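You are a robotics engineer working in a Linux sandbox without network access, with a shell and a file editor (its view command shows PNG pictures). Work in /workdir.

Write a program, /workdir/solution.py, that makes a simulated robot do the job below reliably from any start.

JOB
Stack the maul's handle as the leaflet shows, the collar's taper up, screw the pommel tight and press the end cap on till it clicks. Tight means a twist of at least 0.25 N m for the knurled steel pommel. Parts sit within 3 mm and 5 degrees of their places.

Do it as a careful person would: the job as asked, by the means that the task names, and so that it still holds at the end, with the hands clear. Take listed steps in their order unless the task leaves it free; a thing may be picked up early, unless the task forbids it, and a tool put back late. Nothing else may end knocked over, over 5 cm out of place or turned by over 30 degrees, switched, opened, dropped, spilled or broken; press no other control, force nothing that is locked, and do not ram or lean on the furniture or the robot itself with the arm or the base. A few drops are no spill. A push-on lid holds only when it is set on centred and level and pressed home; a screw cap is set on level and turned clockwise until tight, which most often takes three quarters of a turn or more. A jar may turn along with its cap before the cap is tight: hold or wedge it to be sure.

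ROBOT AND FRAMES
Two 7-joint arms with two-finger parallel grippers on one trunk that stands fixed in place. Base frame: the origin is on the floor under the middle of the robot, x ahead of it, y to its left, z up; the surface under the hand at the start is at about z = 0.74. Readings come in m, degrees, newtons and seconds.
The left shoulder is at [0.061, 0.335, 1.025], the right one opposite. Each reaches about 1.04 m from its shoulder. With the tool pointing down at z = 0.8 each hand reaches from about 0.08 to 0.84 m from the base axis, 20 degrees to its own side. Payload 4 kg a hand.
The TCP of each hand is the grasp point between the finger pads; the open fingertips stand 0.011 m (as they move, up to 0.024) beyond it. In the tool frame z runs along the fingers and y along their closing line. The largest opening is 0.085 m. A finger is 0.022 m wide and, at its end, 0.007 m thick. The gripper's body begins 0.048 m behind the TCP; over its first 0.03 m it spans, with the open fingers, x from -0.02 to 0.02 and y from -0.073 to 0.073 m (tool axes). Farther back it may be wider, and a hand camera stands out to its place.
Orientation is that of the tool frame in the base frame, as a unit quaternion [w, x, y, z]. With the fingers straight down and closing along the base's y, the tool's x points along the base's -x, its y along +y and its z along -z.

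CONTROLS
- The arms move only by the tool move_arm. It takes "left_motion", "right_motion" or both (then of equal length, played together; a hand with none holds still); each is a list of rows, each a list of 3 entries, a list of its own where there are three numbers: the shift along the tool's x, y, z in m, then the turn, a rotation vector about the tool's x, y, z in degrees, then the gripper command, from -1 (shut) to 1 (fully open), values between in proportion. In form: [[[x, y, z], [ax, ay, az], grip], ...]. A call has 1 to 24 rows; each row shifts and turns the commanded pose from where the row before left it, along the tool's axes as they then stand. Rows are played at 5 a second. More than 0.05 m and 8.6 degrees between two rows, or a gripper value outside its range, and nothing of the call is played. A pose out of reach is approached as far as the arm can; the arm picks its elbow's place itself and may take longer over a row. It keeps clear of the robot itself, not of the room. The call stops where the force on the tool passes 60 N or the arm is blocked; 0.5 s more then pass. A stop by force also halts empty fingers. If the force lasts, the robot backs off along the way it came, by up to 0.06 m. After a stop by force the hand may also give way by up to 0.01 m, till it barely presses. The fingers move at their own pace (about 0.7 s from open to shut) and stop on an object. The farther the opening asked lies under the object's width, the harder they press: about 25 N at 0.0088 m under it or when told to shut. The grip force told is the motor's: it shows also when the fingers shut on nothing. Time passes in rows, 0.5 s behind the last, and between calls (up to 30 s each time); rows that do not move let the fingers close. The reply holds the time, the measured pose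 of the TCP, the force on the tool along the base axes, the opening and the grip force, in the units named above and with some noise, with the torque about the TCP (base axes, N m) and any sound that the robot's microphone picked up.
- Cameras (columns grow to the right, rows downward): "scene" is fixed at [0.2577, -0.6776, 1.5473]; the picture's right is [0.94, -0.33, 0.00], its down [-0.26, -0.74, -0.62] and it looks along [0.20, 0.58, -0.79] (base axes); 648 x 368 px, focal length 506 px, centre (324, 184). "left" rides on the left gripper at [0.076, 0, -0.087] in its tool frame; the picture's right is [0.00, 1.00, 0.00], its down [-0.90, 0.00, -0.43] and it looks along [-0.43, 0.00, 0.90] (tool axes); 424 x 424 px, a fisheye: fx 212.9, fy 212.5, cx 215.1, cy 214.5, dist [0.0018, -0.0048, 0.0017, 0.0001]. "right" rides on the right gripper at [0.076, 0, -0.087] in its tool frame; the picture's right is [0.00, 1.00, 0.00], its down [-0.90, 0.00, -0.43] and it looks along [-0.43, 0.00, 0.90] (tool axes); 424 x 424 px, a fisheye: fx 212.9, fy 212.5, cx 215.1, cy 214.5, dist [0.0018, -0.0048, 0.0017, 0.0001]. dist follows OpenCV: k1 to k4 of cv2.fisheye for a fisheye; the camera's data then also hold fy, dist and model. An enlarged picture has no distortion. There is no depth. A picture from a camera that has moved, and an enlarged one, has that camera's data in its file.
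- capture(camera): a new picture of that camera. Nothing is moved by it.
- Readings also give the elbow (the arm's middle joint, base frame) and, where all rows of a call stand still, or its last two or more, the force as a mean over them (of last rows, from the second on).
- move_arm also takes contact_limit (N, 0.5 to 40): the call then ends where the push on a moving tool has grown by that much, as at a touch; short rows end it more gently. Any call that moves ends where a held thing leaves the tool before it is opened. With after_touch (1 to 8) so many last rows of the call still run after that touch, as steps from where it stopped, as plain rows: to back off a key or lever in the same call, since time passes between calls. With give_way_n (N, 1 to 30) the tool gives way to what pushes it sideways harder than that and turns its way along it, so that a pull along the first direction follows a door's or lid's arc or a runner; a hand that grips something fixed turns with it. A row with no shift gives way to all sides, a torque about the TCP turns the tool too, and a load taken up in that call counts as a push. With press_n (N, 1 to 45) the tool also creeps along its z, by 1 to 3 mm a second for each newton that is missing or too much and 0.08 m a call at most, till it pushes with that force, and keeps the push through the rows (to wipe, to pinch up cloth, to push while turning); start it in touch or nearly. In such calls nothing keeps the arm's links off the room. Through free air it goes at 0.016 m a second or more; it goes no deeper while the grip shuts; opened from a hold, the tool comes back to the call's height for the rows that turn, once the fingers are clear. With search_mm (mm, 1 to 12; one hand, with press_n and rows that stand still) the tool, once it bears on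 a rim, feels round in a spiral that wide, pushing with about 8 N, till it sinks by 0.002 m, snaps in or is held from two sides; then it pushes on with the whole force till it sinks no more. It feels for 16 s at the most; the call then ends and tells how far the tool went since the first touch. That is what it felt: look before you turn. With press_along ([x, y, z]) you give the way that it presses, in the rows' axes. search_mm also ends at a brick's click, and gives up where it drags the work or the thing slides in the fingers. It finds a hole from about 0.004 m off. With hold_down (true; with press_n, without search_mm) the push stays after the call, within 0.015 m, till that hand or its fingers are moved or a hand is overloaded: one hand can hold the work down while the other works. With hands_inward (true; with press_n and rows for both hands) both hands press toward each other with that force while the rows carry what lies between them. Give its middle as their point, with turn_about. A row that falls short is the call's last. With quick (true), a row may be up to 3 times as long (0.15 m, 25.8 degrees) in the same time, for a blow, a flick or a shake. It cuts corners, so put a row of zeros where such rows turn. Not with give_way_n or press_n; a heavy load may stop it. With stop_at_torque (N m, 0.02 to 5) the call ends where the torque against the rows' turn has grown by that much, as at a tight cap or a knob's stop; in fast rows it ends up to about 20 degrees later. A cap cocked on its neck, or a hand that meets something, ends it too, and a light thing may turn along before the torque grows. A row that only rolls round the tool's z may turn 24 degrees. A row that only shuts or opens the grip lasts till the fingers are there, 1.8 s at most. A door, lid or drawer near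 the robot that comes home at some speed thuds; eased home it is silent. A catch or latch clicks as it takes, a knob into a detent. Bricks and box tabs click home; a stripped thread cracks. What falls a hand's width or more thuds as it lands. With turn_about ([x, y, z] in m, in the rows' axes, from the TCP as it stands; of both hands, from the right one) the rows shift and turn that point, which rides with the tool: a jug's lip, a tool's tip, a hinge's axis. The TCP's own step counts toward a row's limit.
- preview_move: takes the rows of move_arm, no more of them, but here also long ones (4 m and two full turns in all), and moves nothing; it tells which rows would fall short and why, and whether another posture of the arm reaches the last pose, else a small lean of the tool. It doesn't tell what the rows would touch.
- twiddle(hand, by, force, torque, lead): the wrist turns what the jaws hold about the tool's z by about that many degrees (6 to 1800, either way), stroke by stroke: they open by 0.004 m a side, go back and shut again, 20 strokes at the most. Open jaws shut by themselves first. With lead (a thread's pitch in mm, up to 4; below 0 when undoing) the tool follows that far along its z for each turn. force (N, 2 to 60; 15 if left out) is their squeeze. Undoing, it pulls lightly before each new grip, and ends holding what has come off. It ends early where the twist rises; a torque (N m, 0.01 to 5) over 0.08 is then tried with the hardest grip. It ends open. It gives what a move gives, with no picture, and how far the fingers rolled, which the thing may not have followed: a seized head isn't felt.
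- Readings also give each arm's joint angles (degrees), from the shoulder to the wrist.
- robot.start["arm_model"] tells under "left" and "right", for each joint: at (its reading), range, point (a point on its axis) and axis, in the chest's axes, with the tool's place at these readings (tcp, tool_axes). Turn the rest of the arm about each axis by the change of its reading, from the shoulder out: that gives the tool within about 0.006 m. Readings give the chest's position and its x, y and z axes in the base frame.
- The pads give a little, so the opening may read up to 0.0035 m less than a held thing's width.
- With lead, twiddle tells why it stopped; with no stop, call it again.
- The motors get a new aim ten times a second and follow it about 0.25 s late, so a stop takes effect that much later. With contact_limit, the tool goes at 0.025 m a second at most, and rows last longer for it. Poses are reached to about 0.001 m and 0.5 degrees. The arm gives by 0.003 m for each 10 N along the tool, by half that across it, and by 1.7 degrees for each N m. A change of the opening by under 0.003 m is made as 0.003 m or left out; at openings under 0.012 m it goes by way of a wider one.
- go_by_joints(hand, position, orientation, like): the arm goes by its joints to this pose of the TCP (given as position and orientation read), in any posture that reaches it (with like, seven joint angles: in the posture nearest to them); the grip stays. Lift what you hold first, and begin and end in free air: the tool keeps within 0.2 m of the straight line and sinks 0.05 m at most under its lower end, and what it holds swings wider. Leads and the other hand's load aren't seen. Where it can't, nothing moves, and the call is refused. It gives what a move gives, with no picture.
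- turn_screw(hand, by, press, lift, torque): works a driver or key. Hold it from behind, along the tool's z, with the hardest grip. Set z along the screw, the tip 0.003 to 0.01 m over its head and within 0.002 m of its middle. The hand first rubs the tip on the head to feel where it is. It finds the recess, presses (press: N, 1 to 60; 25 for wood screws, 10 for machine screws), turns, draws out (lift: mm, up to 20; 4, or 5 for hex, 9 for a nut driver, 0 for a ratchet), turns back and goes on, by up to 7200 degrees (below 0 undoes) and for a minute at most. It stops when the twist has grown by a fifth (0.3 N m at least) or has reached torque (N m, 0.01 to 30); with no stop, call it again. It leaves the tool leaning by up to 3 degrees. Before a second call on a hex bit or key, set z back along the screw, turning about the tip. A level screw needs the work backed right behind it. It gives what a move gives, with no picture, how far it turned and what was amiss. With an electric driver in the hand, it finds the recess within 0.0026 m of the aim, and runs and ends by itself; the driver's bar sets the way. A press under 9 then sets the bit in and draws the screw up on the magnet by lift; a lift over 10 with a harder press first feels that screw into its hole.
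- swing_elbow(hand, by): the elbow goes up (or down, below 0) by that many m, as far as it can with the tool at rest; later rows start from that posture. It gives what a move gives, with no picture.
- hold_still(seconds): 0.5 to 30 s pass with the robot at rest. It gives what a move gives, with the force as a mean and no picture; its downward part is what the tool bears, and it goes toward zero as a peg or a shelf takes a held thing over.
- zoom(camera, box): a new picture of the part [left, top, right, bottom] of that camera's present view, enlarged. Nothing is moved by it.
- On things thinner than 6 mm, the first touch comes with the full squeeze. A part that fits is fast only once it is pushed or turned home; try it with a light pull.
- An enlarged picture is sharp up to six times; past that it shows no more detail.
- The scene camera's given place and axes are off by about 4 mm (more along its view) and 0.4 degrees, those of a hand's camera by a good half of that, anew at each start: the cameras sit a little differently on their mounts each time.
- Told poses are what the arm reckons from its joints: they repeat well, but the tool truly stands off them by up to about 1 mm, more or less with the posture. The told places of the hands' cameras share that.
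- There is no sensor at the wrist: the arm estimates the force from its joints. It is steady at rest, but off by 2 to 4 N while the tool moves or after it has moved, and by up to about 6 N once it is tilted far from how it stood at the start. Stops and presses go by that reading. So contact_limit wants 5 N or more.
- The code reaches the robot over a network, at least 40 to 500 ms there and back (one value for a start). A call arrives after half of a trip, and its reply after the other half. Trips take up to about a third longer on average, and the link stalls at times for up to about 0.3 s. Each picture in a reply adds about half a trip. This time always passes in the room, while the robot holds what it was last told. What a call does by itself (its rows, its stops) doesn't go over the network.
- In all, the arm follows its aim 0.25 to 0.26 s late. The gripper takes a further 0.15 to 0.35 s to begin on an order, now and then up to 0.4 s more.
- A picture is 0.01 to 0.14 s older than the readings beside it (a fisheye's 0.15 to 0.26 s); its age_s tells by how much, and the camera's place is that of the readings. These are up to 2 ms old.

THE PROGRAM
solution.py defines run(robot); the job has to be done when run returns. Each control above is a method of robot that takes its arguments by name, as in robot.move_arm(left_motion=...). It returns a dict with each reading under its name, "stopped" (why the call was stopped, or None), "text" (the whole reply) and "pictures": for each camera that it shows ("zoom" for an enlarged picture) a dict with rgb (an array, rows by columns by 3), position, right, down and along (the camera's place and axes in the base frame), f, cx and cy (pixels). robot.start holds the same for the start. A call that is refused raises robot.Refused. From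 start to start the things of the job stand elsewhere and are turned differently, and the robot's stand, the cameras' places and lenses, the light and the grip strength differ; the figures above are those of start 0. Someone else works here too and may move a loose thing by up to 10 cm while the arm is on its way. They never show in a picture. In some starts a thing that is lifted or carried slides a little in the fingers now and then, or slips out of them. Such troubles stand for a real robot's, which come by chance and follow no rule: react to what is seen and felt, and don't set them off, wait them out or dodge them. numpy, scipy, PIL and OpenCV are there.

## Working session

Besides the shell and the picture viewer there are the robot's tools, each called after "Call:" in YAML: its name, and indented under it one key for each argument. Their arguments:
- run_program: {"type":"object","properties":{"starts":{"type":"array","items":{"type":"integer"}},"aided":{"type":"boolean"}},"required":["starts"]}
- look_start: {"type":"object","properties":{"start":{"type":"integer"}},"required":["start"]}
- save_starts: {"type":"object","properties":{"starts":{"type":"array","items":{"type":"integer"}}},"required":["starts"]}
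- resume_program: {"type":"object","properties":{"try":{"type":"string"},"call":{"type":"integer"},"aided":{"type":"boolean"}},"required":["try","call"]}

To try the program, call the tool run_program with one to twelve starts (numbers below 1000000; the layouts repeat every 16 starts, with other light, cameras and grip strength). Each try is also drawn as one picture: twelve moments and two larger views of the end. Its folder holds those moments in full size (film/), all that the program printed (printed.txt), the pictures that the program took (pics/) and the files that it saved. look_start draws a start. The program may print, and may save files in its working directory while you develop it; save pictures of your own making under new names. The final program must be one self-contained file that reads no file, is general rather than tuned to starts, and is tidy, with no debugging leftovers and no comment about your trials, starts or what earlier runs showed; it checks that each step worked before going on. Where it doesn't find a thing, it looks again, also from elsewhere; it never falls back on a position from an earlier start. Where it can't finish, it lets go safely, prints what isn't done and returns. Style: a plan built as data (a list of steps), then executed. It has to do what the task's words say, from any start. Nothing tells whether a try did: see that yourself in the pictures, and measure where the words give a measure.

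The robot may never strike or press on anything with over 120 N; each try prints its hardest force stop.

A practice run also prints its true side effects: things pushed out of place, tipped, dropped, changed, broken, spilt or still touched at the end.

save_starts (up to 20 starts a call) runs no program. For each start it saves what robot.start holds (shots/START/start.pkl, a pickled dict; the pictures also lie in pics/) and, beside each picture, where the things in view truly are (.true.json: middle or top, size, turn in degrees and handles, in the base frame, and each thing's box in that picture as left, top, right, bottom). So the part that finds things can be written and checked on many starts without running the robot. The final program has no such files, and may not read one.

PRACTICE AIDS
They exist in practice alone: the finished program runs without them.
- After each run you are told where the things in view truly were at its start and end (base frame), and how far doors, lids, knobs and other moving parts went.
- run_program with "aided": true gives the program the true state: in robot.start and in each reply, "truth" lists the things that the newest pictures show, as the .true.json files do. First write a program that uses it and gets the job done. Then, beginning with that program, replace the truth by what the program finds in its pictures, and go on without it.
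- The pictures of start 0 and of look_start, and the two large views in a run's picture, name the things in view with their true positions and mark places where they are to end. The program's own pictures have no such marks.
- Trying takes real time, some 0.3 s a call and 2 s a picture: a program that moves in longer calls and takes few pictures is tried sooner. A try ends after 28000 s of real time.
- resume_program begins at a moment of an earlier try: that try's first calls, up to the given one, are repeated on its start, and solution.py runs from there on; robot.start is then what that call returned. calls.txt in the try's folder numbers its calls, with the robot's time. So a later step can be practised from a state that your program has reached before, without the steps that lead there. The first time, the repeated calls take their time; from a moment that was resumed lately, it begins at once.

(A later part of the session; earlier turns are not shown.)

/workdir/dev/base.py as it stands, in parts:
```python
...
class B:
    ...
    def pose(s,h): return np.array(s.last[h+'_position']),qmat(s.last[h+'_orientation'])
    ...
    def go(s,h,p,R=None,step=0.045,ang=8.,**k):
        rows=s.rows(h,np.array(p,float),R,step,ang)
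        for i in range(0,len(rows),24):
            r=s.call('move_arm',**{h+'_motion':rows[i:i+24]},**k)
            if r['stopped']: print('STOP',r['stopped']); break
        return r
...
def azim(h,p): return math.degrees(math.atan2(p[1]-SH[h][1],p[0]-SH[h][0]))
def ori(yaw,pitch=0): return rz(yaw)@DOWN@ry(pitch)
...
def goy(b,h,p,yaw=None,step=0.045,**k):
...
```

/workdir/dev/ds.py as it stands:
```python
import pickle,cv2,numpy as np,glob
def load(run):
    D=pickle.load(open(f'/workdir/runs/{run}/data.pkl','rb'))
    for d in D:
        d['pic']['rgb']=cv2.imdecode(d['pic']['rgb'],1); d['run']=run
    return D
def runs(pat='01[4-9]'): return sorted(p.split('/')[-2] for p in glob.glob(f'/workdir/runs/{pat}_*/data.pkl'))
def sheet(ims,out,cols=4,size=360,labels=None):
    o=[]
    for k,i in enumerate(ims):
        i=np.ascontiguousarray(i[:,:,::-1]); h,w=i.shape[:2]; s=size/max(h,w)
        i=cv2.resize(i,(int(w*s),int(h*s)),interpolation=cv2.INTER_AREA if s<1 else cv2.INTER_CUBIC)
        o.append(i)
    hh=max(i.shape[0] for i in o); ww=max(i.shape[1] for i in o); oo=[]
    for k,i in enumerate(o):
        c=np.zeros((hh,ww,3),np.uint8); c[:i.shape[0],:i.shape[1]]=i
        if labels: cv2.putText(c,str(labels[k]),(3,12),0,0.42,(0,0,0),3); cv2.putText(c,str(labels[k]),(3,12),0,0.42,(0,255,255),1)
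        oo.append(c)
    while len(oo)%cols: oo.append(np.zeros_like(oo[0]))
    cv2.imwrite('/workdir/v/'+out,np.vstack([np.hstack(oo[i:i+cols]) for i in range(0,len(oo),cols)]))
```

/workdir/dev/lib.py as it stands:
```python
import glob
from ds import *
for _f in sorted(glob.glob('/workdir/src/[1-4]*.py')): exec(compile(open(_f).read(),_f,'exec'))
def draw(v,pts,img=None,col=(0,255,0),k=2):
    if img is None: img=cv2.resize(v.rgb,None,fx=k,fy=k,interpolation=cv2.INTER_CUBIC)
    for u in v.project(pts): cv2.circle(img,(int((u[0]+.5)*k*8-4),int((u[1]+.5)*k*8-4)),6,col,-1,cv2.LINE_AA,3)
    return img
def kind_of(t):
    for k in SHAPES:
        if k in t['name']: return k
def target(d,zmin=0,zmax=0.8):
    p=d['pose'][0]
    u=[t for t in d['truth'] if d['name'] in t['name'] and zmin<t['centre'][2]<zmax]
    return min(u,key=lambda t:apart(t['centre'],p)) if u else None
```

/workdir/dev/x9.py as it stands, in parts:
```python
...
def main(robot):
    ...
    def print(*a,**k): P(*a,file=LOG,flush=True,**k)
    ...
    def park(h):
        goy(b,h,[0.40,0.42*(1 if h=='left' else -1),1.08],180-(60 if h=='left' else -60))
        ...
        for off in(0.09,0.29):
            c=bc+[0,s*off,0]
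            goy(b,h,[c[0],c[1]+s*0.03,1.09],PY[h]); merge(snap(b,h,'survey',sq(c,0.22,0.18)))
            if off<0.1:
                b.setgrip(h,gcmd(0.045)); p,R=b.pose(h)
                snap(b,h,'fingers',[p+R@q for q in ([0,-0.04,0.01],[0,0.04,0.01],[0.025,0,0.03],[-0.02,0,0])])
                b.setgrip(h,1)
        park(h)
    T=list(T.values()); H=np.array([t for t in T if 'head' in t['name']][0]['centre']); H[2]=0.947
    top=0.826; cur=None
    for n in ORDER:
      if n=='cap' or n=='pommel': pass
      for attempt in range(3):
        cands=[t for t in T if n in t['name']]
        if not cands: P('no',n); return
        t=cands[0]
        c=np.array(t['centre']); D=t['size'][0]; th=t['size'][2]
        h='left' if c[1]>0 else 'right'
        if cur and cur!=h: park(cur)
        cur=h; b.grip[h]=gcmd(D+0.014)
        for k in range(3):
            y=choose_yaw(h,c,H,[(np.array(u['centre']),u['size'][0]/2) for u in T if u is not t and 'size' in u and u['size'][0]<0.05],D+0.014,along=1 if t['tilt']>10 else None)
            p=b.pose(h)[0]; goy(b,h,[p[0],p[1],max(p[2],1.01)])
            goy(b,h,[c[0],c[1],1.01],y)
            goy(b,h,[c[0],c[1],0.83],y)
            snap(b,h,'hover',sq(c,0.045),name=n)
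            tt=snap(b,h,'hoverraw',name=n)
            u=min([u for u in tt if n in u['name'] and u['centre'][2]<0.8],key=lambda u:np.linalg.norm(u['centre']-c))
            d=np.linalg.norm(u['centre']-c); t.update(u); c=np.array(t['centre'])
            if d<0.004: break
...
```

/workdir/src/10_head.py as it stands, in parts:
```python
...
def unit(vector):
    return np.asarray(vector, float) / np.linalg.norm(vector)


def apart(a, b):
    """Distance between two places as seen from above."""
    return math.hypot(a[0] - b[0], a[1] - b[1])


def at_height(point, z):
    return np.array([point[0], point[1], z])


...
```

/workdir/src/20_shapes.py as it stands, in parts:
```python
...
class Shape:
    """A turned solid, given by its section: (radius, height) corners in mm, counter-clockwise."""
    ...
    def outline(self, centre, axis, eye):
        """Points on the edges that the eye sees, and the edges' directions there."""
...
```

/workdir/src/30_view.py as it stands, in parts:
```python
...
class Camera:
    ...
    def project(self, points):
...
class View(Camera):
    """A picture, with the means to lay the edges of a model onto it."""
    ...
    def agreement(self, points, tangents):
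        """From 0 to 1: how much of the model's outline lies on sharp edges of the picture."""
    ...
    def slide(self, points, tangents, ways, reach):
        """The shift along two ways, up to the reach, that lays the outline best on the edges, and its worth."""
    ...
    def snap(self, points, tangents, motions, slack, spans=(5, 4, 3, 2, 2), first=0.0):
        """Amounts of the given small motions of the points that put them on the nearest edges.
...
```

View /workdir/v/a.png

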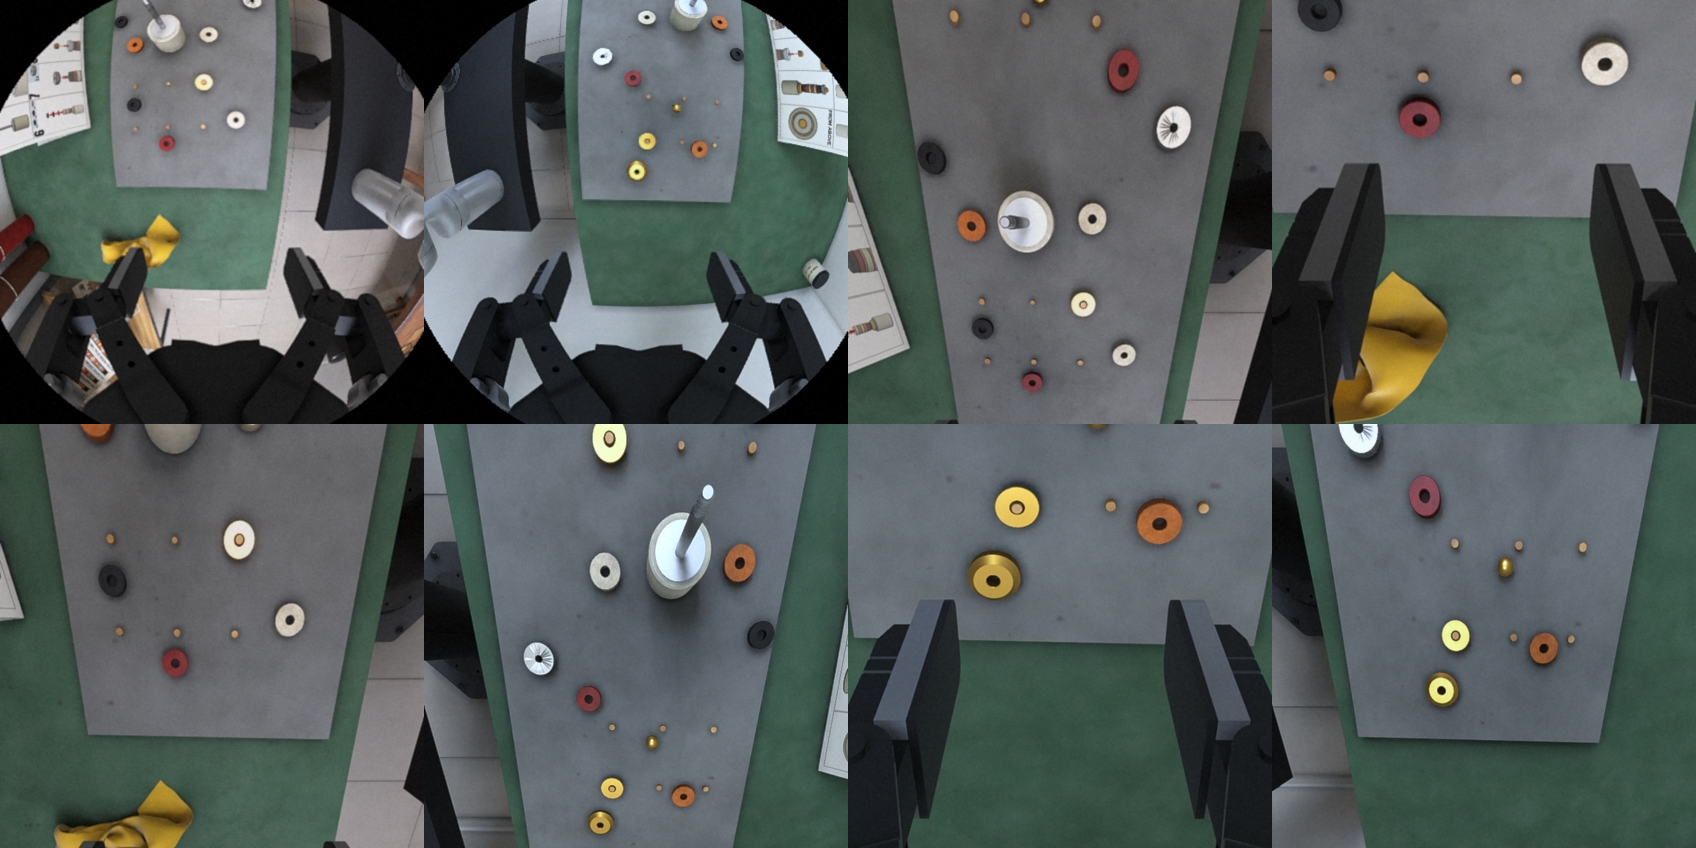

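```bash
cd /workdir/dev; cat > t3.py <<'E'
from lib import *
def tip_length(o): return math.sqrt(0.0575**2-(o/2-0.0055)**2)-0.033
def finger_edges(o,thick=0.007,w=0.011):
    z=tip_length(o); P=[];T=[];S=[]
    for s in(1,-1):
        i,u=s*o/2,s*(o/2+thick)
        for a,b,n in(((w,i,z),(w,u,z),8),((w,i,z),(-w,i,z),10),((-w,i,z),(-w,i,z-0.022),10),((w,u,z),(w,u,z-0.008),5),((w,i,z),(w,i,z-0.022),8)):
            a,b=np.array(a),np.array(b)
            P+=list(a+(b-a)*np.linspace(.15,.85,n)[:,None]);T+=[unit(b-a)]*n;S+=[s]*n
    return np.array(P),np.array(T),np.array(S)
def calib(d):
    v=View(d['pic']); p,R=d['pose']; P,T,S=finger_edges(d['opening']); P=p+P@R.T; T=T@R.T
    sh,w=v.slide(P,T,v.axes.T[:2],0.007)
    mot=[np.broadcast_to(a,P.shape) for a in np.eye(3)]+[S[:,None]*R[:,1]]
    am=v.snap(P,T,mot,[.01,.01,.01,.0001],spans=(12,8,5,4,3,2,2),first=np.r_[sh,0])
    Q=P+np.tensordot(am,mot,1)
    return -R.T@am[:3],v.agreement(Q,T),draw(v,Q)
if __name__=='__main__':
  ims=[];CAL={}
  for r in runs():
    D=load(r)
    for d in D:
        if d['tag']=='fingers':
            c,a,im=calib(d); CAL[r,d['arm']]=c; ims.append(im[250:650]); 
            E=[]
            for e in D:
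                if e['tag']=='hover' and e['arm']==d['arm'] and e['name'] in('red','orange','cream','black','shim'):
                    t=target(e)
                    if t is None or t['tilt']>1: continue
                    v=View(e['pic'],e['pose'][1]@c); c0=np.array(t['centre']); c0[2]=(0.762 if e['name']=='shim' else BOARD_Z if c0[2]>.755 else TABLE_Z)+SHAPES[e['name']].height/2
                    cc,ax,s=v.fit(SHAPES[e['name']],c0,UP,0.004,0.0001,0.1); E.append(np.r_[e['pose'][1].T@(cc-c0),(cc-c0)[:2]]*1000)
            print(r,d['arm'],d['opening'],(c*1000).round(1),round(a,2),len(E),np.mean(E,0).round(1) if E else '',np.std(E,0).round(1) if E else '')
  pickle.dump(CAL,open('cal.pkl','wb'))
  sheet(ims[:6],'a.png',2,848)
E
python t3.py
```

```text
014_start19 left 0.0452 [-2.2  0.7  4.5] 0.66 4 [ 1.4  0.1 -0.   0.6 -1.3] [0.3 0.7 0.  0.6 0.4]
014_start19 right 0.0452 [-2.6  1.4  0.9] 0.52 7 [0.1 0.3 0.  0.3 0.1] [0.2 0.4 0.  0.4 0.3]
014_start21 left 0.0451 [-2.1 -1.9  6.4] 0.68 6 [ 1.7  0.1  0.   0.4 -1.6] [0.8 0.7 0.  0.7 0.8]
014_start21 right 0.0451 [-0.4 -2.7  5.6] 0.5 6 [ 1.2 -0.5  0.  -0.2  1. ] [0.4 0.4 0.  1.  0.5]
015_start100 left 0.0452 [-2.8 -1.2  6.7] 0.59 7 [ 1.5  0.1  0.   0.3 -1.5] [0.7 0.6 0.  0.6 0.7]
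015_start100 right 0.0452 [-1.9 -0.6  6.8] 0.5 4 [ 1.2 -0.5  0.  -0.6  1.2] [0.5 0.3 0.  0.2 0.4]
015_start102 left 0.0451 [-2.3 -3.2  6.1] 0.69 6 [ 2.  -0.1  0.   0.1 -2. ] [0.5 0.5 0.  0.4 0.5]
015_start102 right 0.0451 [-2.  -1.8  2. ] 0.64 4 [ 1.7 -0.5  0.   0.1  1.6] [0.5 0.5 0.  0.8 0.6]
015_start103 left 0.0451 [ 2.1 -0.2  1.8] 0.73 7 [ 1.6 -0.4  0.   0.5 -1.3] [1.1 1.5 0.  1.6 1.3]
015_start103 right 0.0451 [4.6 1.  2.8] 0.57 4 [1.3 0.4 0.  0.4 1.3] [0.3 0.2 0.  0.2 0.3]
015_start104 left 0.0453 [-0.1 -0.8  6.3] 0.72 6 [ 0.7 -0.3  0.   0.3 -0.7] [0.4 0.5 0.  0.5 0.4]
015_start104 right 0.0453 [ 0.7 -0.5  4.2] 0.65 5 [ 2.1 -0.3  0.   0.6  1.5] [0.9 0.6 0.  1.6 0.5]
015_start105 left 0.0452 [1.8 0.  0.6] 0.63 6 [ 2.   0.4  0.  -0.4 -1.8] [0.8 0.8 0.  0.7 1.3]
015_start105 right 0.0452 [ 0.6 -0.   7.8] 0.52 4 [2.5 0.2 0.  0.2 2.5] [0.3 0.3 0.  0.4 0.4]
015_start106 left 0.0453 [0.3 1.3 7.5] 0.68 8 [ 1.4 -0.1  0.   0.1 -0.9] [0.5 0.5 0.  1.  0.8]
015_start106 right 0.0453 [ 0.3 -1.  -0.8] 0.66 3 [1.2 1.1 0.  1.1 1.2] [0.1 0.1 0.  0.2 0.1]
015_start107 left 0.0452 [ 0.4 -1.4  3.2] 0.78 5 [ 1.5 -0.1  0.   0.5 -1.3] [0.3 0.3 0.  0.6 0.4]
015_start107 right 0.0452 [ 0.5  0.6 -1.1] 0.53 5 [ 0.2 -0.2  0.  -0.2  0.2] [0.5 0.2 0.  0.2 0.5]
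015_start108 left 0.0454 [-0.5 -2.2  3.3] 0.7 3 [ 1.8  0.2  0.  -0.3 -1.8] [0.4 0.5 0.  0.5 0.4]
015_start108 right 0.0454 [ 1.3 -0.8  5.1] 0.43 7 [1.5 0.6 0.  0.6 1.5] [0.4 0.7 0.  0.7 0.4]
```

View /workdir/v/a.png

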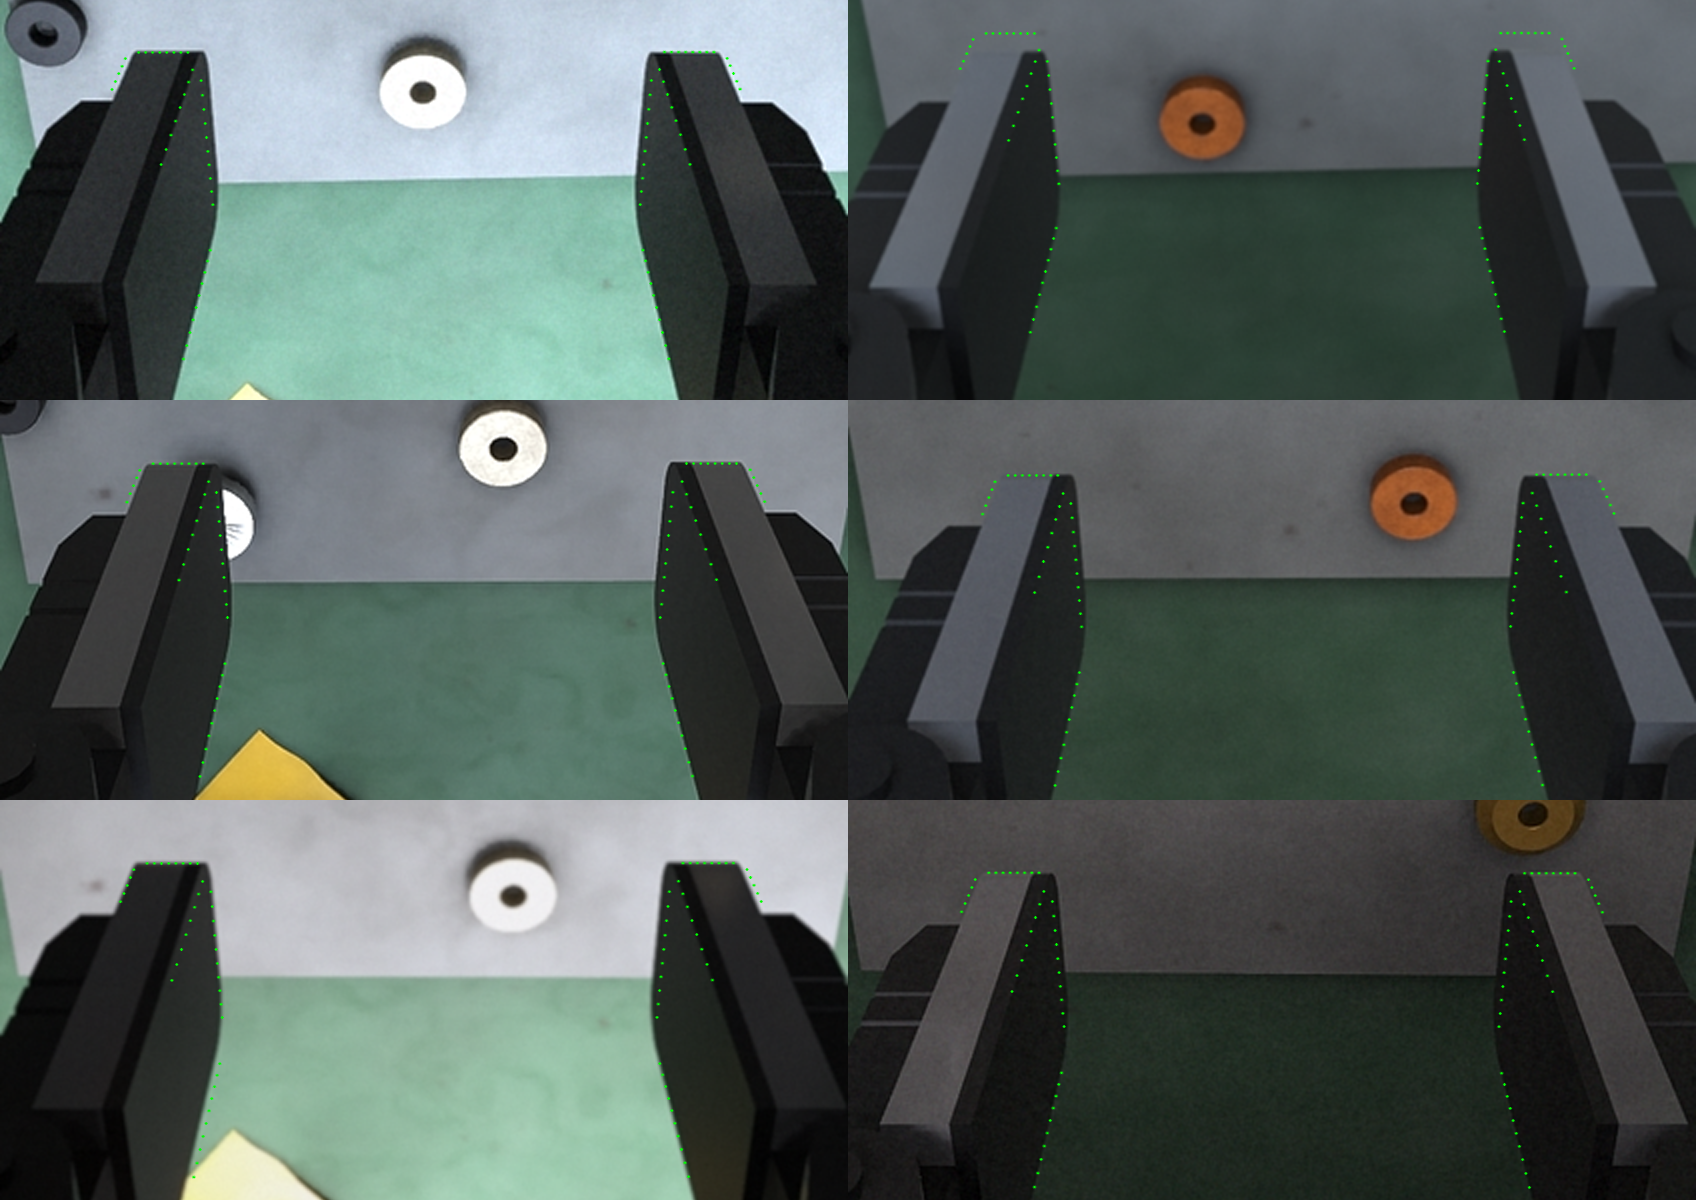

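```bash
cd /workdir/dev; cat > t4.py <<'E'
from lib import *
ims=[];lab=[]
for r in ['015_start107','015_start103']:
  D=load(r); seen=set()
  for d in D:
    if d['tag']=='hover' and d['name'] in('collar','pommel','cap') and d['name'] not in seen:
        v=View(d['pic']); t=target(d); u=v.project(np.array(t['centre'])).astype(int); h=70 if d['name']=='cap' else 125
        ims.append(v.rgb[u[1]-h:u[1]+h,u[0]-h:u[0]+h]); lab.append(d['name']); seen.add(d['name'])
  d=[d for d in D if d['tag']=='place'][0]; ims.append(d['pic']['rgb']); lab.append('place')
sheet(ims,'a.png',4,450,lab)
E
python t4.py
```

```text
(no output)
```

View /workdir/v/a.png

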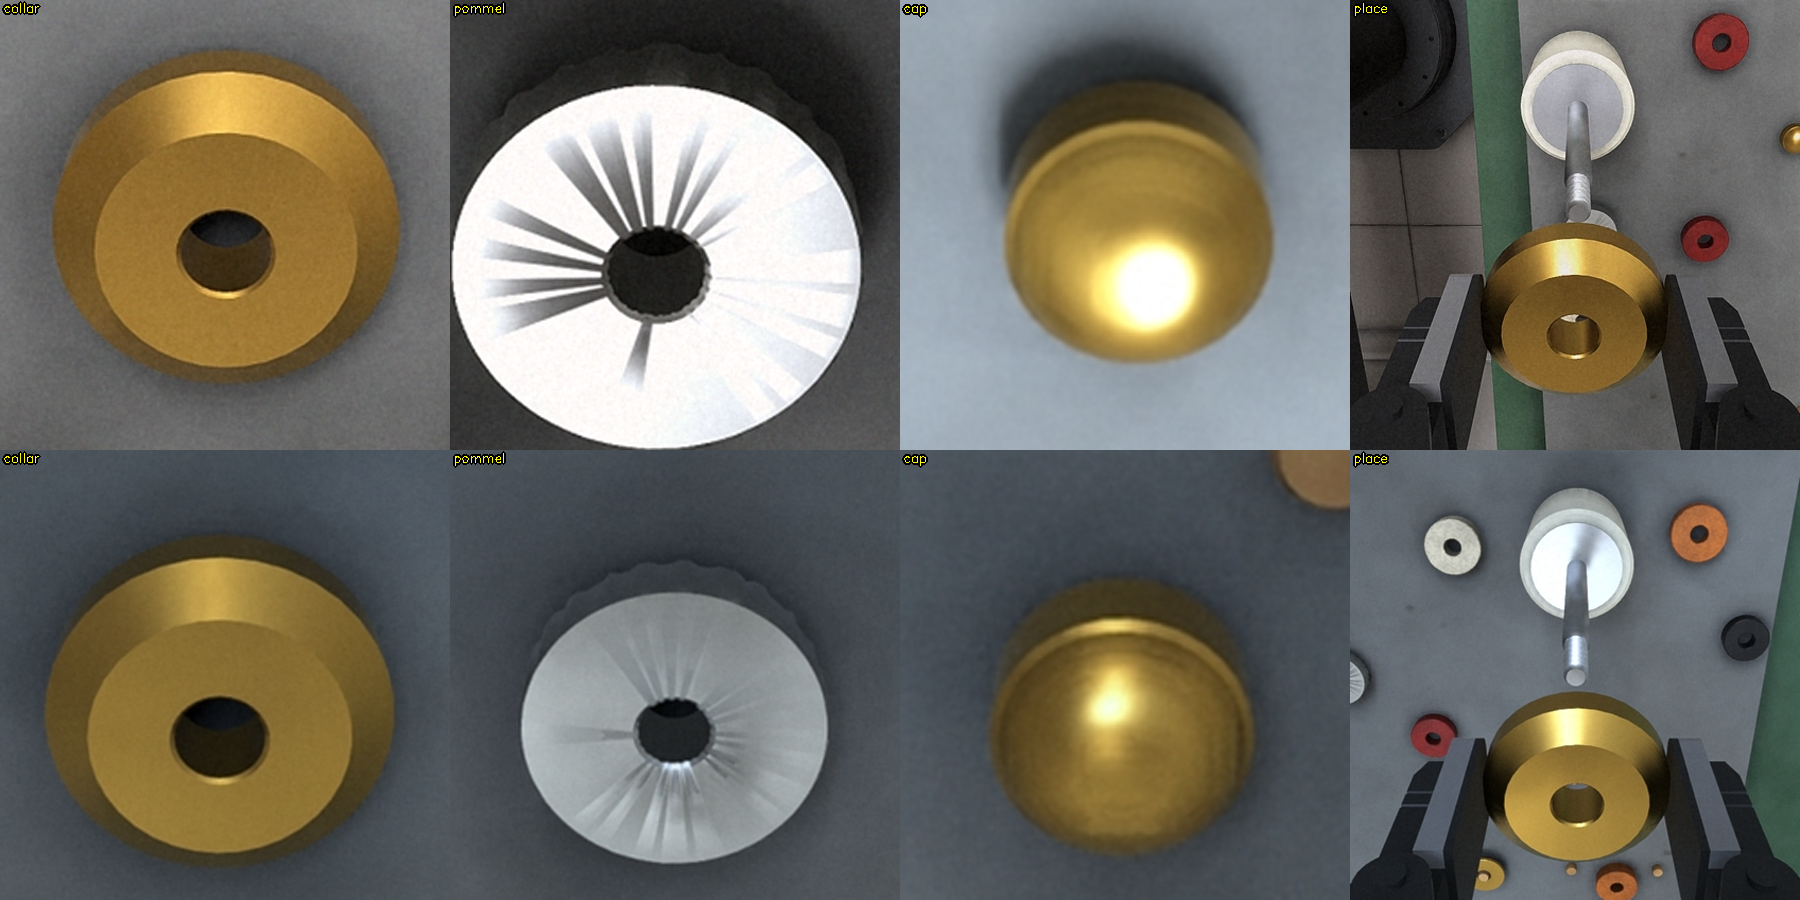

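```bash
cd /workdir/dev; cat > t5.py <<'E'
from lib import *
import sys
ALL=[d for r in runs() for d in load(r) if d['tag'] in('hover','place','after')]
def refine(sec,items,fixr,fixz,iters=4):
    sec=np.array(sec,float)
    for it in range(iters):
        S=Shape(sec); res=[]; ag=[]
        for v,c0 in items:
            c,a,s=v.fit(S,c0,UP,0.005,0.003,0.3); ag.append(s)
            P,T=S.outline(c,a,v.eye); loc=P-c; z=loc@a; rad=loc-np.outer(z,a); r=np.linalg.norm(rad,axis=1); rad/=r[:,None]
            rz=np.c_[r,z]; W=np.zeros((len(sec),len(P)))
            best=np.full(len(P),9.)
            for i in range(len(sec)):
                j=(i+1)%len(sec); A,Bb=S.corners[i],S.corners[j]; t=np.clip((rz-A)@(Bb-A)/((Bb-A)@(Bb-A)),0,1); dd=np.linalg.norm(rz-A-t[:,None]*(Bb-A),axis=1)
                m=dd<best-1e-9; best[m]=dd[m]; W[:,m]=0; W[i,m]=1-t[m]; W[j,m]=t[m]
            mot=[np.broadcast_to(w,P.shape) for w in np.eye(3)]+[w[:,None]*rad for w in W]+[w[:,None]*a for w in W]
            sl=[.02,.02,.003]+[1e-6 if i in fixr else 1e-3 for i in range(len(sec))]+[1e-6 if i in fixz else 1e-3 for i in range(len(sec))]
            res.append(v.snap(P,T,mot,sl,(4,3,2,2))[3:]*1000)
        print('  ag',np.round(np.percentile(ag,[10,50,90]),2),sec.round(2).tolist())
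        sec+=np.median(res,0).reshape(2,-1).T
    return sec
def hov(k,n=14):
    o=[]
    for d in ALL:
        if d['tag']=='hover' and d['name']==k:
            t=target(d)
            if t is not None and t['tilt']<1 and apart(t['centre'],d['pose'][0])<0.005: o.append((View(d['pic']),np.array(t['centre'])))
    return o[:n]
if __name__=='__main__':
  for k,sec,fr,fz in [('collar',[(5.5, 0), (21, 0), (21, 6), (15.8, 13), (5.5, 13)],[2],[0,3,4]),
   ('black',[(5.5,0),(15,0),(15,9),(5.5,9)],[2],[0,1,2,3]),('red',[(5.5,0),(16,0),(16,9),(5.5,9)],[2],[0,1,2,3]),('orange',[(5.5,0),(17,0),(17,11),(5.5,11)],[2],[0,1,2,3]),
   ('shim',[(5.5,0),(16.5,0),(16.5,3),(5.5,3)],[2],[0,1,2,3]),
   ('pommel',[(4.6,0),(17.8,0),(18,13),(4.6,13)],[2],[0,1,2,3]),
   ('cap',[(0, 0), (9, 0), (9, 7), (7.9, 9.2), (5.9, 11.3), (3.2, 12.6), (0, 13)],[0,2,6],[0,1,6])]:
    print(k); refine(sec,hov(k),fr,fz)
  it=[]
  for d in ALL:
    if d['tag']=='place' and d['name']=='collar':
        t=[t for t in d['truth'] if 'head' in t['name']][0]; it.append((View(d['pic']),at_height(t['centre'],0.754+0.0965)))
  print('head'); refine([(0, 0), (29, 0), (29, 68), (27, 70), (23.5, 70), (23.5, 72),(4.75,72),(4.75,170),(4,170),(4,192),(3,193),(0,193)],it,[0,2,11],[0,1,5,6,10,11],6)
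E
time python t5.py
```

```text
collar
  ag [0.56 0.62 0.63] [[5.5, 0.0], [21.0, 0.0], [21.0, 6.0], [15.8, 13.0], [5.5, 13.0]]
  ag [0.58 0.61 0.62] [[5.52, 0.0], [20.88, -0.2], [21.0, 4.85], [15.6, 13.0], [5.79, 13.0]]
  ag [0.6  0.63 0.64] [[5.53, 0.0], [20.85, -0.31], [21.0, 4.13], [15.58, 13.0], [5.83, 13.0]]
  ag [0.6  0.64 0.65] [[5.52, 0.0], [20.83, -0.4], [21.0, 3.92], [15.57, 13.0], [5.82, 13.0]]
black
  ag [0.68 0.76 0.8 ] [[5.5, 0.0], [15.0, 0.0], [15.0, 9.0], [5.5, 9.0]]
  ag [0.7  0.78 0.81] [[5.65, 0.0], [15.27, -0.0], [15.0, 9.0], [5.81, 9.0]]
  ag [0.69 0.76 0.82] [[5.68, 0.0], [15.32, -0.0], [15.0, 9.0], [5.87, 9.0]]
  ag [0.68 0.75 0.82] [[5.69, 0.0], [15.34, 0.0], [15.0, 9.0], [5.87, 9.0]]
red
  ag [0.69 0.73 0.83] [[5.5, 0.0], [16.0, 0.0], [16.0, 9.0], [5.5, 9.0]]
  ag [0.7  0.73 0.83] [[5.73, 0.0], [15.99, 0.0], [16.0, 9.0], [5.57, 9.0]]
  ag [0.65 0.72 0.83] [[5.75, 0.0], [15.72, 0.0], [16.0, 9.0], [5.57, 9.0]]
  ag [0.65 0.72 0.83] [[5.77, 0.0], [15.64, 0.0], [16.0, 9.0], [5.57, 9.0]]
orange
  ag [0.72 0.78 0.82] [[5.5, 0.0], [17.0, 0.0], [17.0, 11.0], [5.5, 11.0]]
  ag [0.68 0.76 0.82] [[5.76, 0.0], [16.76, 0.0], [17.0, 11.0], [5.35, 11.0]]
  ag [0.67 0.76 0.82] [[5.8, 0.0], [16.7, 0.0], [17.0, 11.0], [5.35, 11.0]]
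  ag [0.68 0.76 0.82] [[5.81, 0.0], [16.66, 0.0], [17.0, 11.0], [5.35, 11.0]]
shim
  ag [0.66 0.71 0.75] [[5.5, 0.0], [16.5, 0.0], [16.5, 3.0], [5.5, 3.0]]
  ag [0.71 0.79 0.82] [[5.73, 0.0], [16.14, 0.0], [16.5, 3.0], [5.79, 3.0]]
  ag [0.72 0.84 0.91] [[6.25, 0.0], [15.9, 0.0], [16.5, 3.0], [5.85, 3.0]]
  ag [0.76 0.85 0.92] [[6.48, 0.0], [15.58, 0.0], [16.5, 3.0], [5.85, 3.0]]
pommel
  ag [0.71 0.72 0.75] [[4.6, 0.0], [17.8, 0.0], [18.0, 13.0], [4.6, 13.0]]
  ag [0.76 0.78 0.82] [[4.62, 0.0], [17.09, 0.0], [18.0, 13.0], [4.64, 13.0]]
  ag [0.78 0.79 0.82] [[4.6, 0.0], [16.73, 0.0], [18.0, 13.0], [4.64, 13.0]]
  ag [0.78 0.79 0.81] [[4.63, 0.0], [16.71, 0.0], [18.0, 13.0], [4.64, 13.0]]
cap
  ag [0.66 0.75 0.81] [[0.0, 0.0], [9.0, 0.0], [9.0, 7.0], [7.9, 9.2], [5.9, 11.3], [3.2, 12.6], [0.0, 13.0]]
  ag [0.65 0.74 0.81] [[0.0, 0.0], [8.82, -0.0], [9.0, 7.39], [8.01, 9.23], [5.9, 11.3], [3.2, 12.6], [0.0, 13.0]]
  ag [0.65 0.74 0.81] [[0.0, 0.0], [8.77, -0.0], [9.0, 7.61], [8.01, 9.23], [5.9, 11.3], [3.2, 12.6], [0.0, 13.0]]
  ag [0.65 0.74 0.81] [[0.0, 0.0], [8.75, -0.0], [9.0, 7.72], [8.01, 9.23], [5.9, 11.3], [3.2, 12.6], [0.0, 13.0]]
head
  ag [0.59 0.63 0.67] [[0.0, 0.0], [29.0, 0.0], [29.0, 68.0], [27.0, 70.0], [23.5, 70.0], [23.5, 72.0], [4.75, 72.0], [4.75, 170.0], [4.0, 170.0], [4.0, 192.0], [3.0, 193.0], [0.0, 193.0]]
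  ag [0.67 0.71 0.76] [[0.0, 0.0], [28.73, 0.0], [29.0, 68.13], [28.88, 69.03], [23.1, 70.36], [23.03, 72.0], [4.99, 72.0], [4.77, 170.31], [4.09, 169.77], [3.82, 191.79], [2.93, 193.0], [0.0, 193.0]]
  ag [0.67 0.72 0.76] [[0.0, 0.0], [28.76, 0.0], [29.0, 68.14], [28.97, 68.25], [23.09, 70.86], [22.95, 72.0], [5.04, 72.0], [4.78, 170.65], [4.1, 169.54], [3.83, 191.4], [2.92, 193.0], [0.0, 193.0]]
  ag [0.67 0.72 0.76] [[0.0, 0.0], [28.77, 0.0], [29.0, 68.14], [29.04, 67.87], [23.11, 71.16], [22.93, 72.0], [5.04, 72.0], [4.81, 170.93], [4.08, 169.28], [3.86, 191.17], [2.92, 193.0], [0.0, 193.0]]
  ag [0.67 0.71 0.75] [[0.0, 0.0], [28.78, 0.0], [29.0, 67.98], [29.04, 67.83], [23.1, 71.37], [22.92, 72.0], [5.03, 72.0], [4.83, 171.11], [4.04, 169.1], [3.89, 190.96], [2.92, 193.0], [0.0, 193.0]]
  ag [0.68 0.73 0.76] [[0.0, 0.0], [28.77, 0.0], [29.0, 67.89], [29.05, 67.8], [23.09, 71.6], [22.91, 72.0], [5.03, 72.0], [4.85, 171.21], [3.99, 168.97], [3.92, 190.75], [2.93, 193.0], [0.0, 193.0]]
real	0m13.256s
user	0m13.038s
sys	0m0.420s
```

```bash
cd /workdir; cat dev/x6.py | head -60; python - <<'E'
s=open('dev/x9.py').read()
i=s.index("    T=list(T.values()); H=")
s=s[:i]+'''    T=list(T.values()); H=np.array([t for t in T if 'head' in t['name']][0]['centre']); H[2]=0.947
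    for h,s in(('left',1),('right',-1)):
        mid=azim(h,H)+180
        for y in(mid-90*s,mid,mid+90*s):
            goy(b,h,[H[0],H[1],1.0],y); p,R=b.pose(h)
            snap(b,h,'calib',[H+R@q for q in([-0.02,0,0],[0,0.02,0],[0,-0.02,0])]+[H*[1,1,0]+[0,0,0.754]+R@[0.04,0,0]])
        park(h)
    if H[0]>0.4 and H[0]<0.6:
        h='right'; R=ori(270,72); z=R[:,2]; f=unit_(z)
        b.go(h,H*[1,1,0]+[0,0,1.05]-0.22*f,ori(270)); b.go(h,H*[1,1,0]+[0,0,1.02]-0.22*f,R); b.go(h,H*[1,1,0]+[0,0,0.83]-0.12*f,R)
        for zz,hh in((0.925,0.03),(0.815,0.035),(0.775,0.035)):
            c=H*[1,1,0]+[0,0,zz]; snap(b,h,'side',[c+q for q in([hh,0,0],[-hh,0,0],[0,0,hh],[0,0,-hh])])
def unit_(z): return np.array([z[0],z[1],0])/np.hypot(z[0],z[1])
'''
open('dev/x10.py','w').write(s)
E
cat dev/base.py dev/x10.py > solution.py
```

```text
def run(robot):
    b=B(robot); h='left'; b.grip[h]=-1
    b.last=robot.hold_still(seconds=0.5)
    p,R=b.pose(h)
    H=np.array([0.428,-0.022,0.807])
    r=goy(b,h,p-[0,0,0.028],step=0.001,contact_limit=5); b.show(h,'touch'); extra(b,r); tr(b)
    b.setgrip(h,gcmd(0.05)); tr(b)
    p1,_=b.pose(h)
    goy(b,h,p1+[0,0,0.06])
    g='right'; b.grip[g]=1
    Rh=ori(270,72); back=np.array([0,-1,0.])
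    goy(b,g,H+back*0.22+[0,0,0.2],270); print(b.last['right_joint angles'])
    b.go(g,H+back*0.12+[0,0,0.1],Rh); b.show(g); print(b.last['right_joint angles'])
    b.go(g,H+back*0.09,Rh); b.show(g); print(b.last['right_joint angles'])
    robot.capture(camera=g)
    b.go(g,H+back*0.008,Rh,step=0.015); b.show(g); print(b.last['right_joint angles'])
    b.setgrip(g,-1); b.show(g); tr(b)
    robot.capture(camera=g)
    robot.zoom(camera='scene',box=[220,60,400,200])
    goy(b,h,[H[0],H[1],p1[2]],step=0.02); b.show(h)
    for i in range(8):
        r=b.call('twiddle',hand=h,by=360,force=15,lead=1.5,torque=0.35); b.show(h,'tw'); extra(b,r); tr(b); print(b.last['left_joint angles'], b.last['right_moment'])
        if r['fingers rolled']<350: break
    robot.zoom(camera='scene',box=[220,60,400,200])
    print(r['text'][-300:])
```

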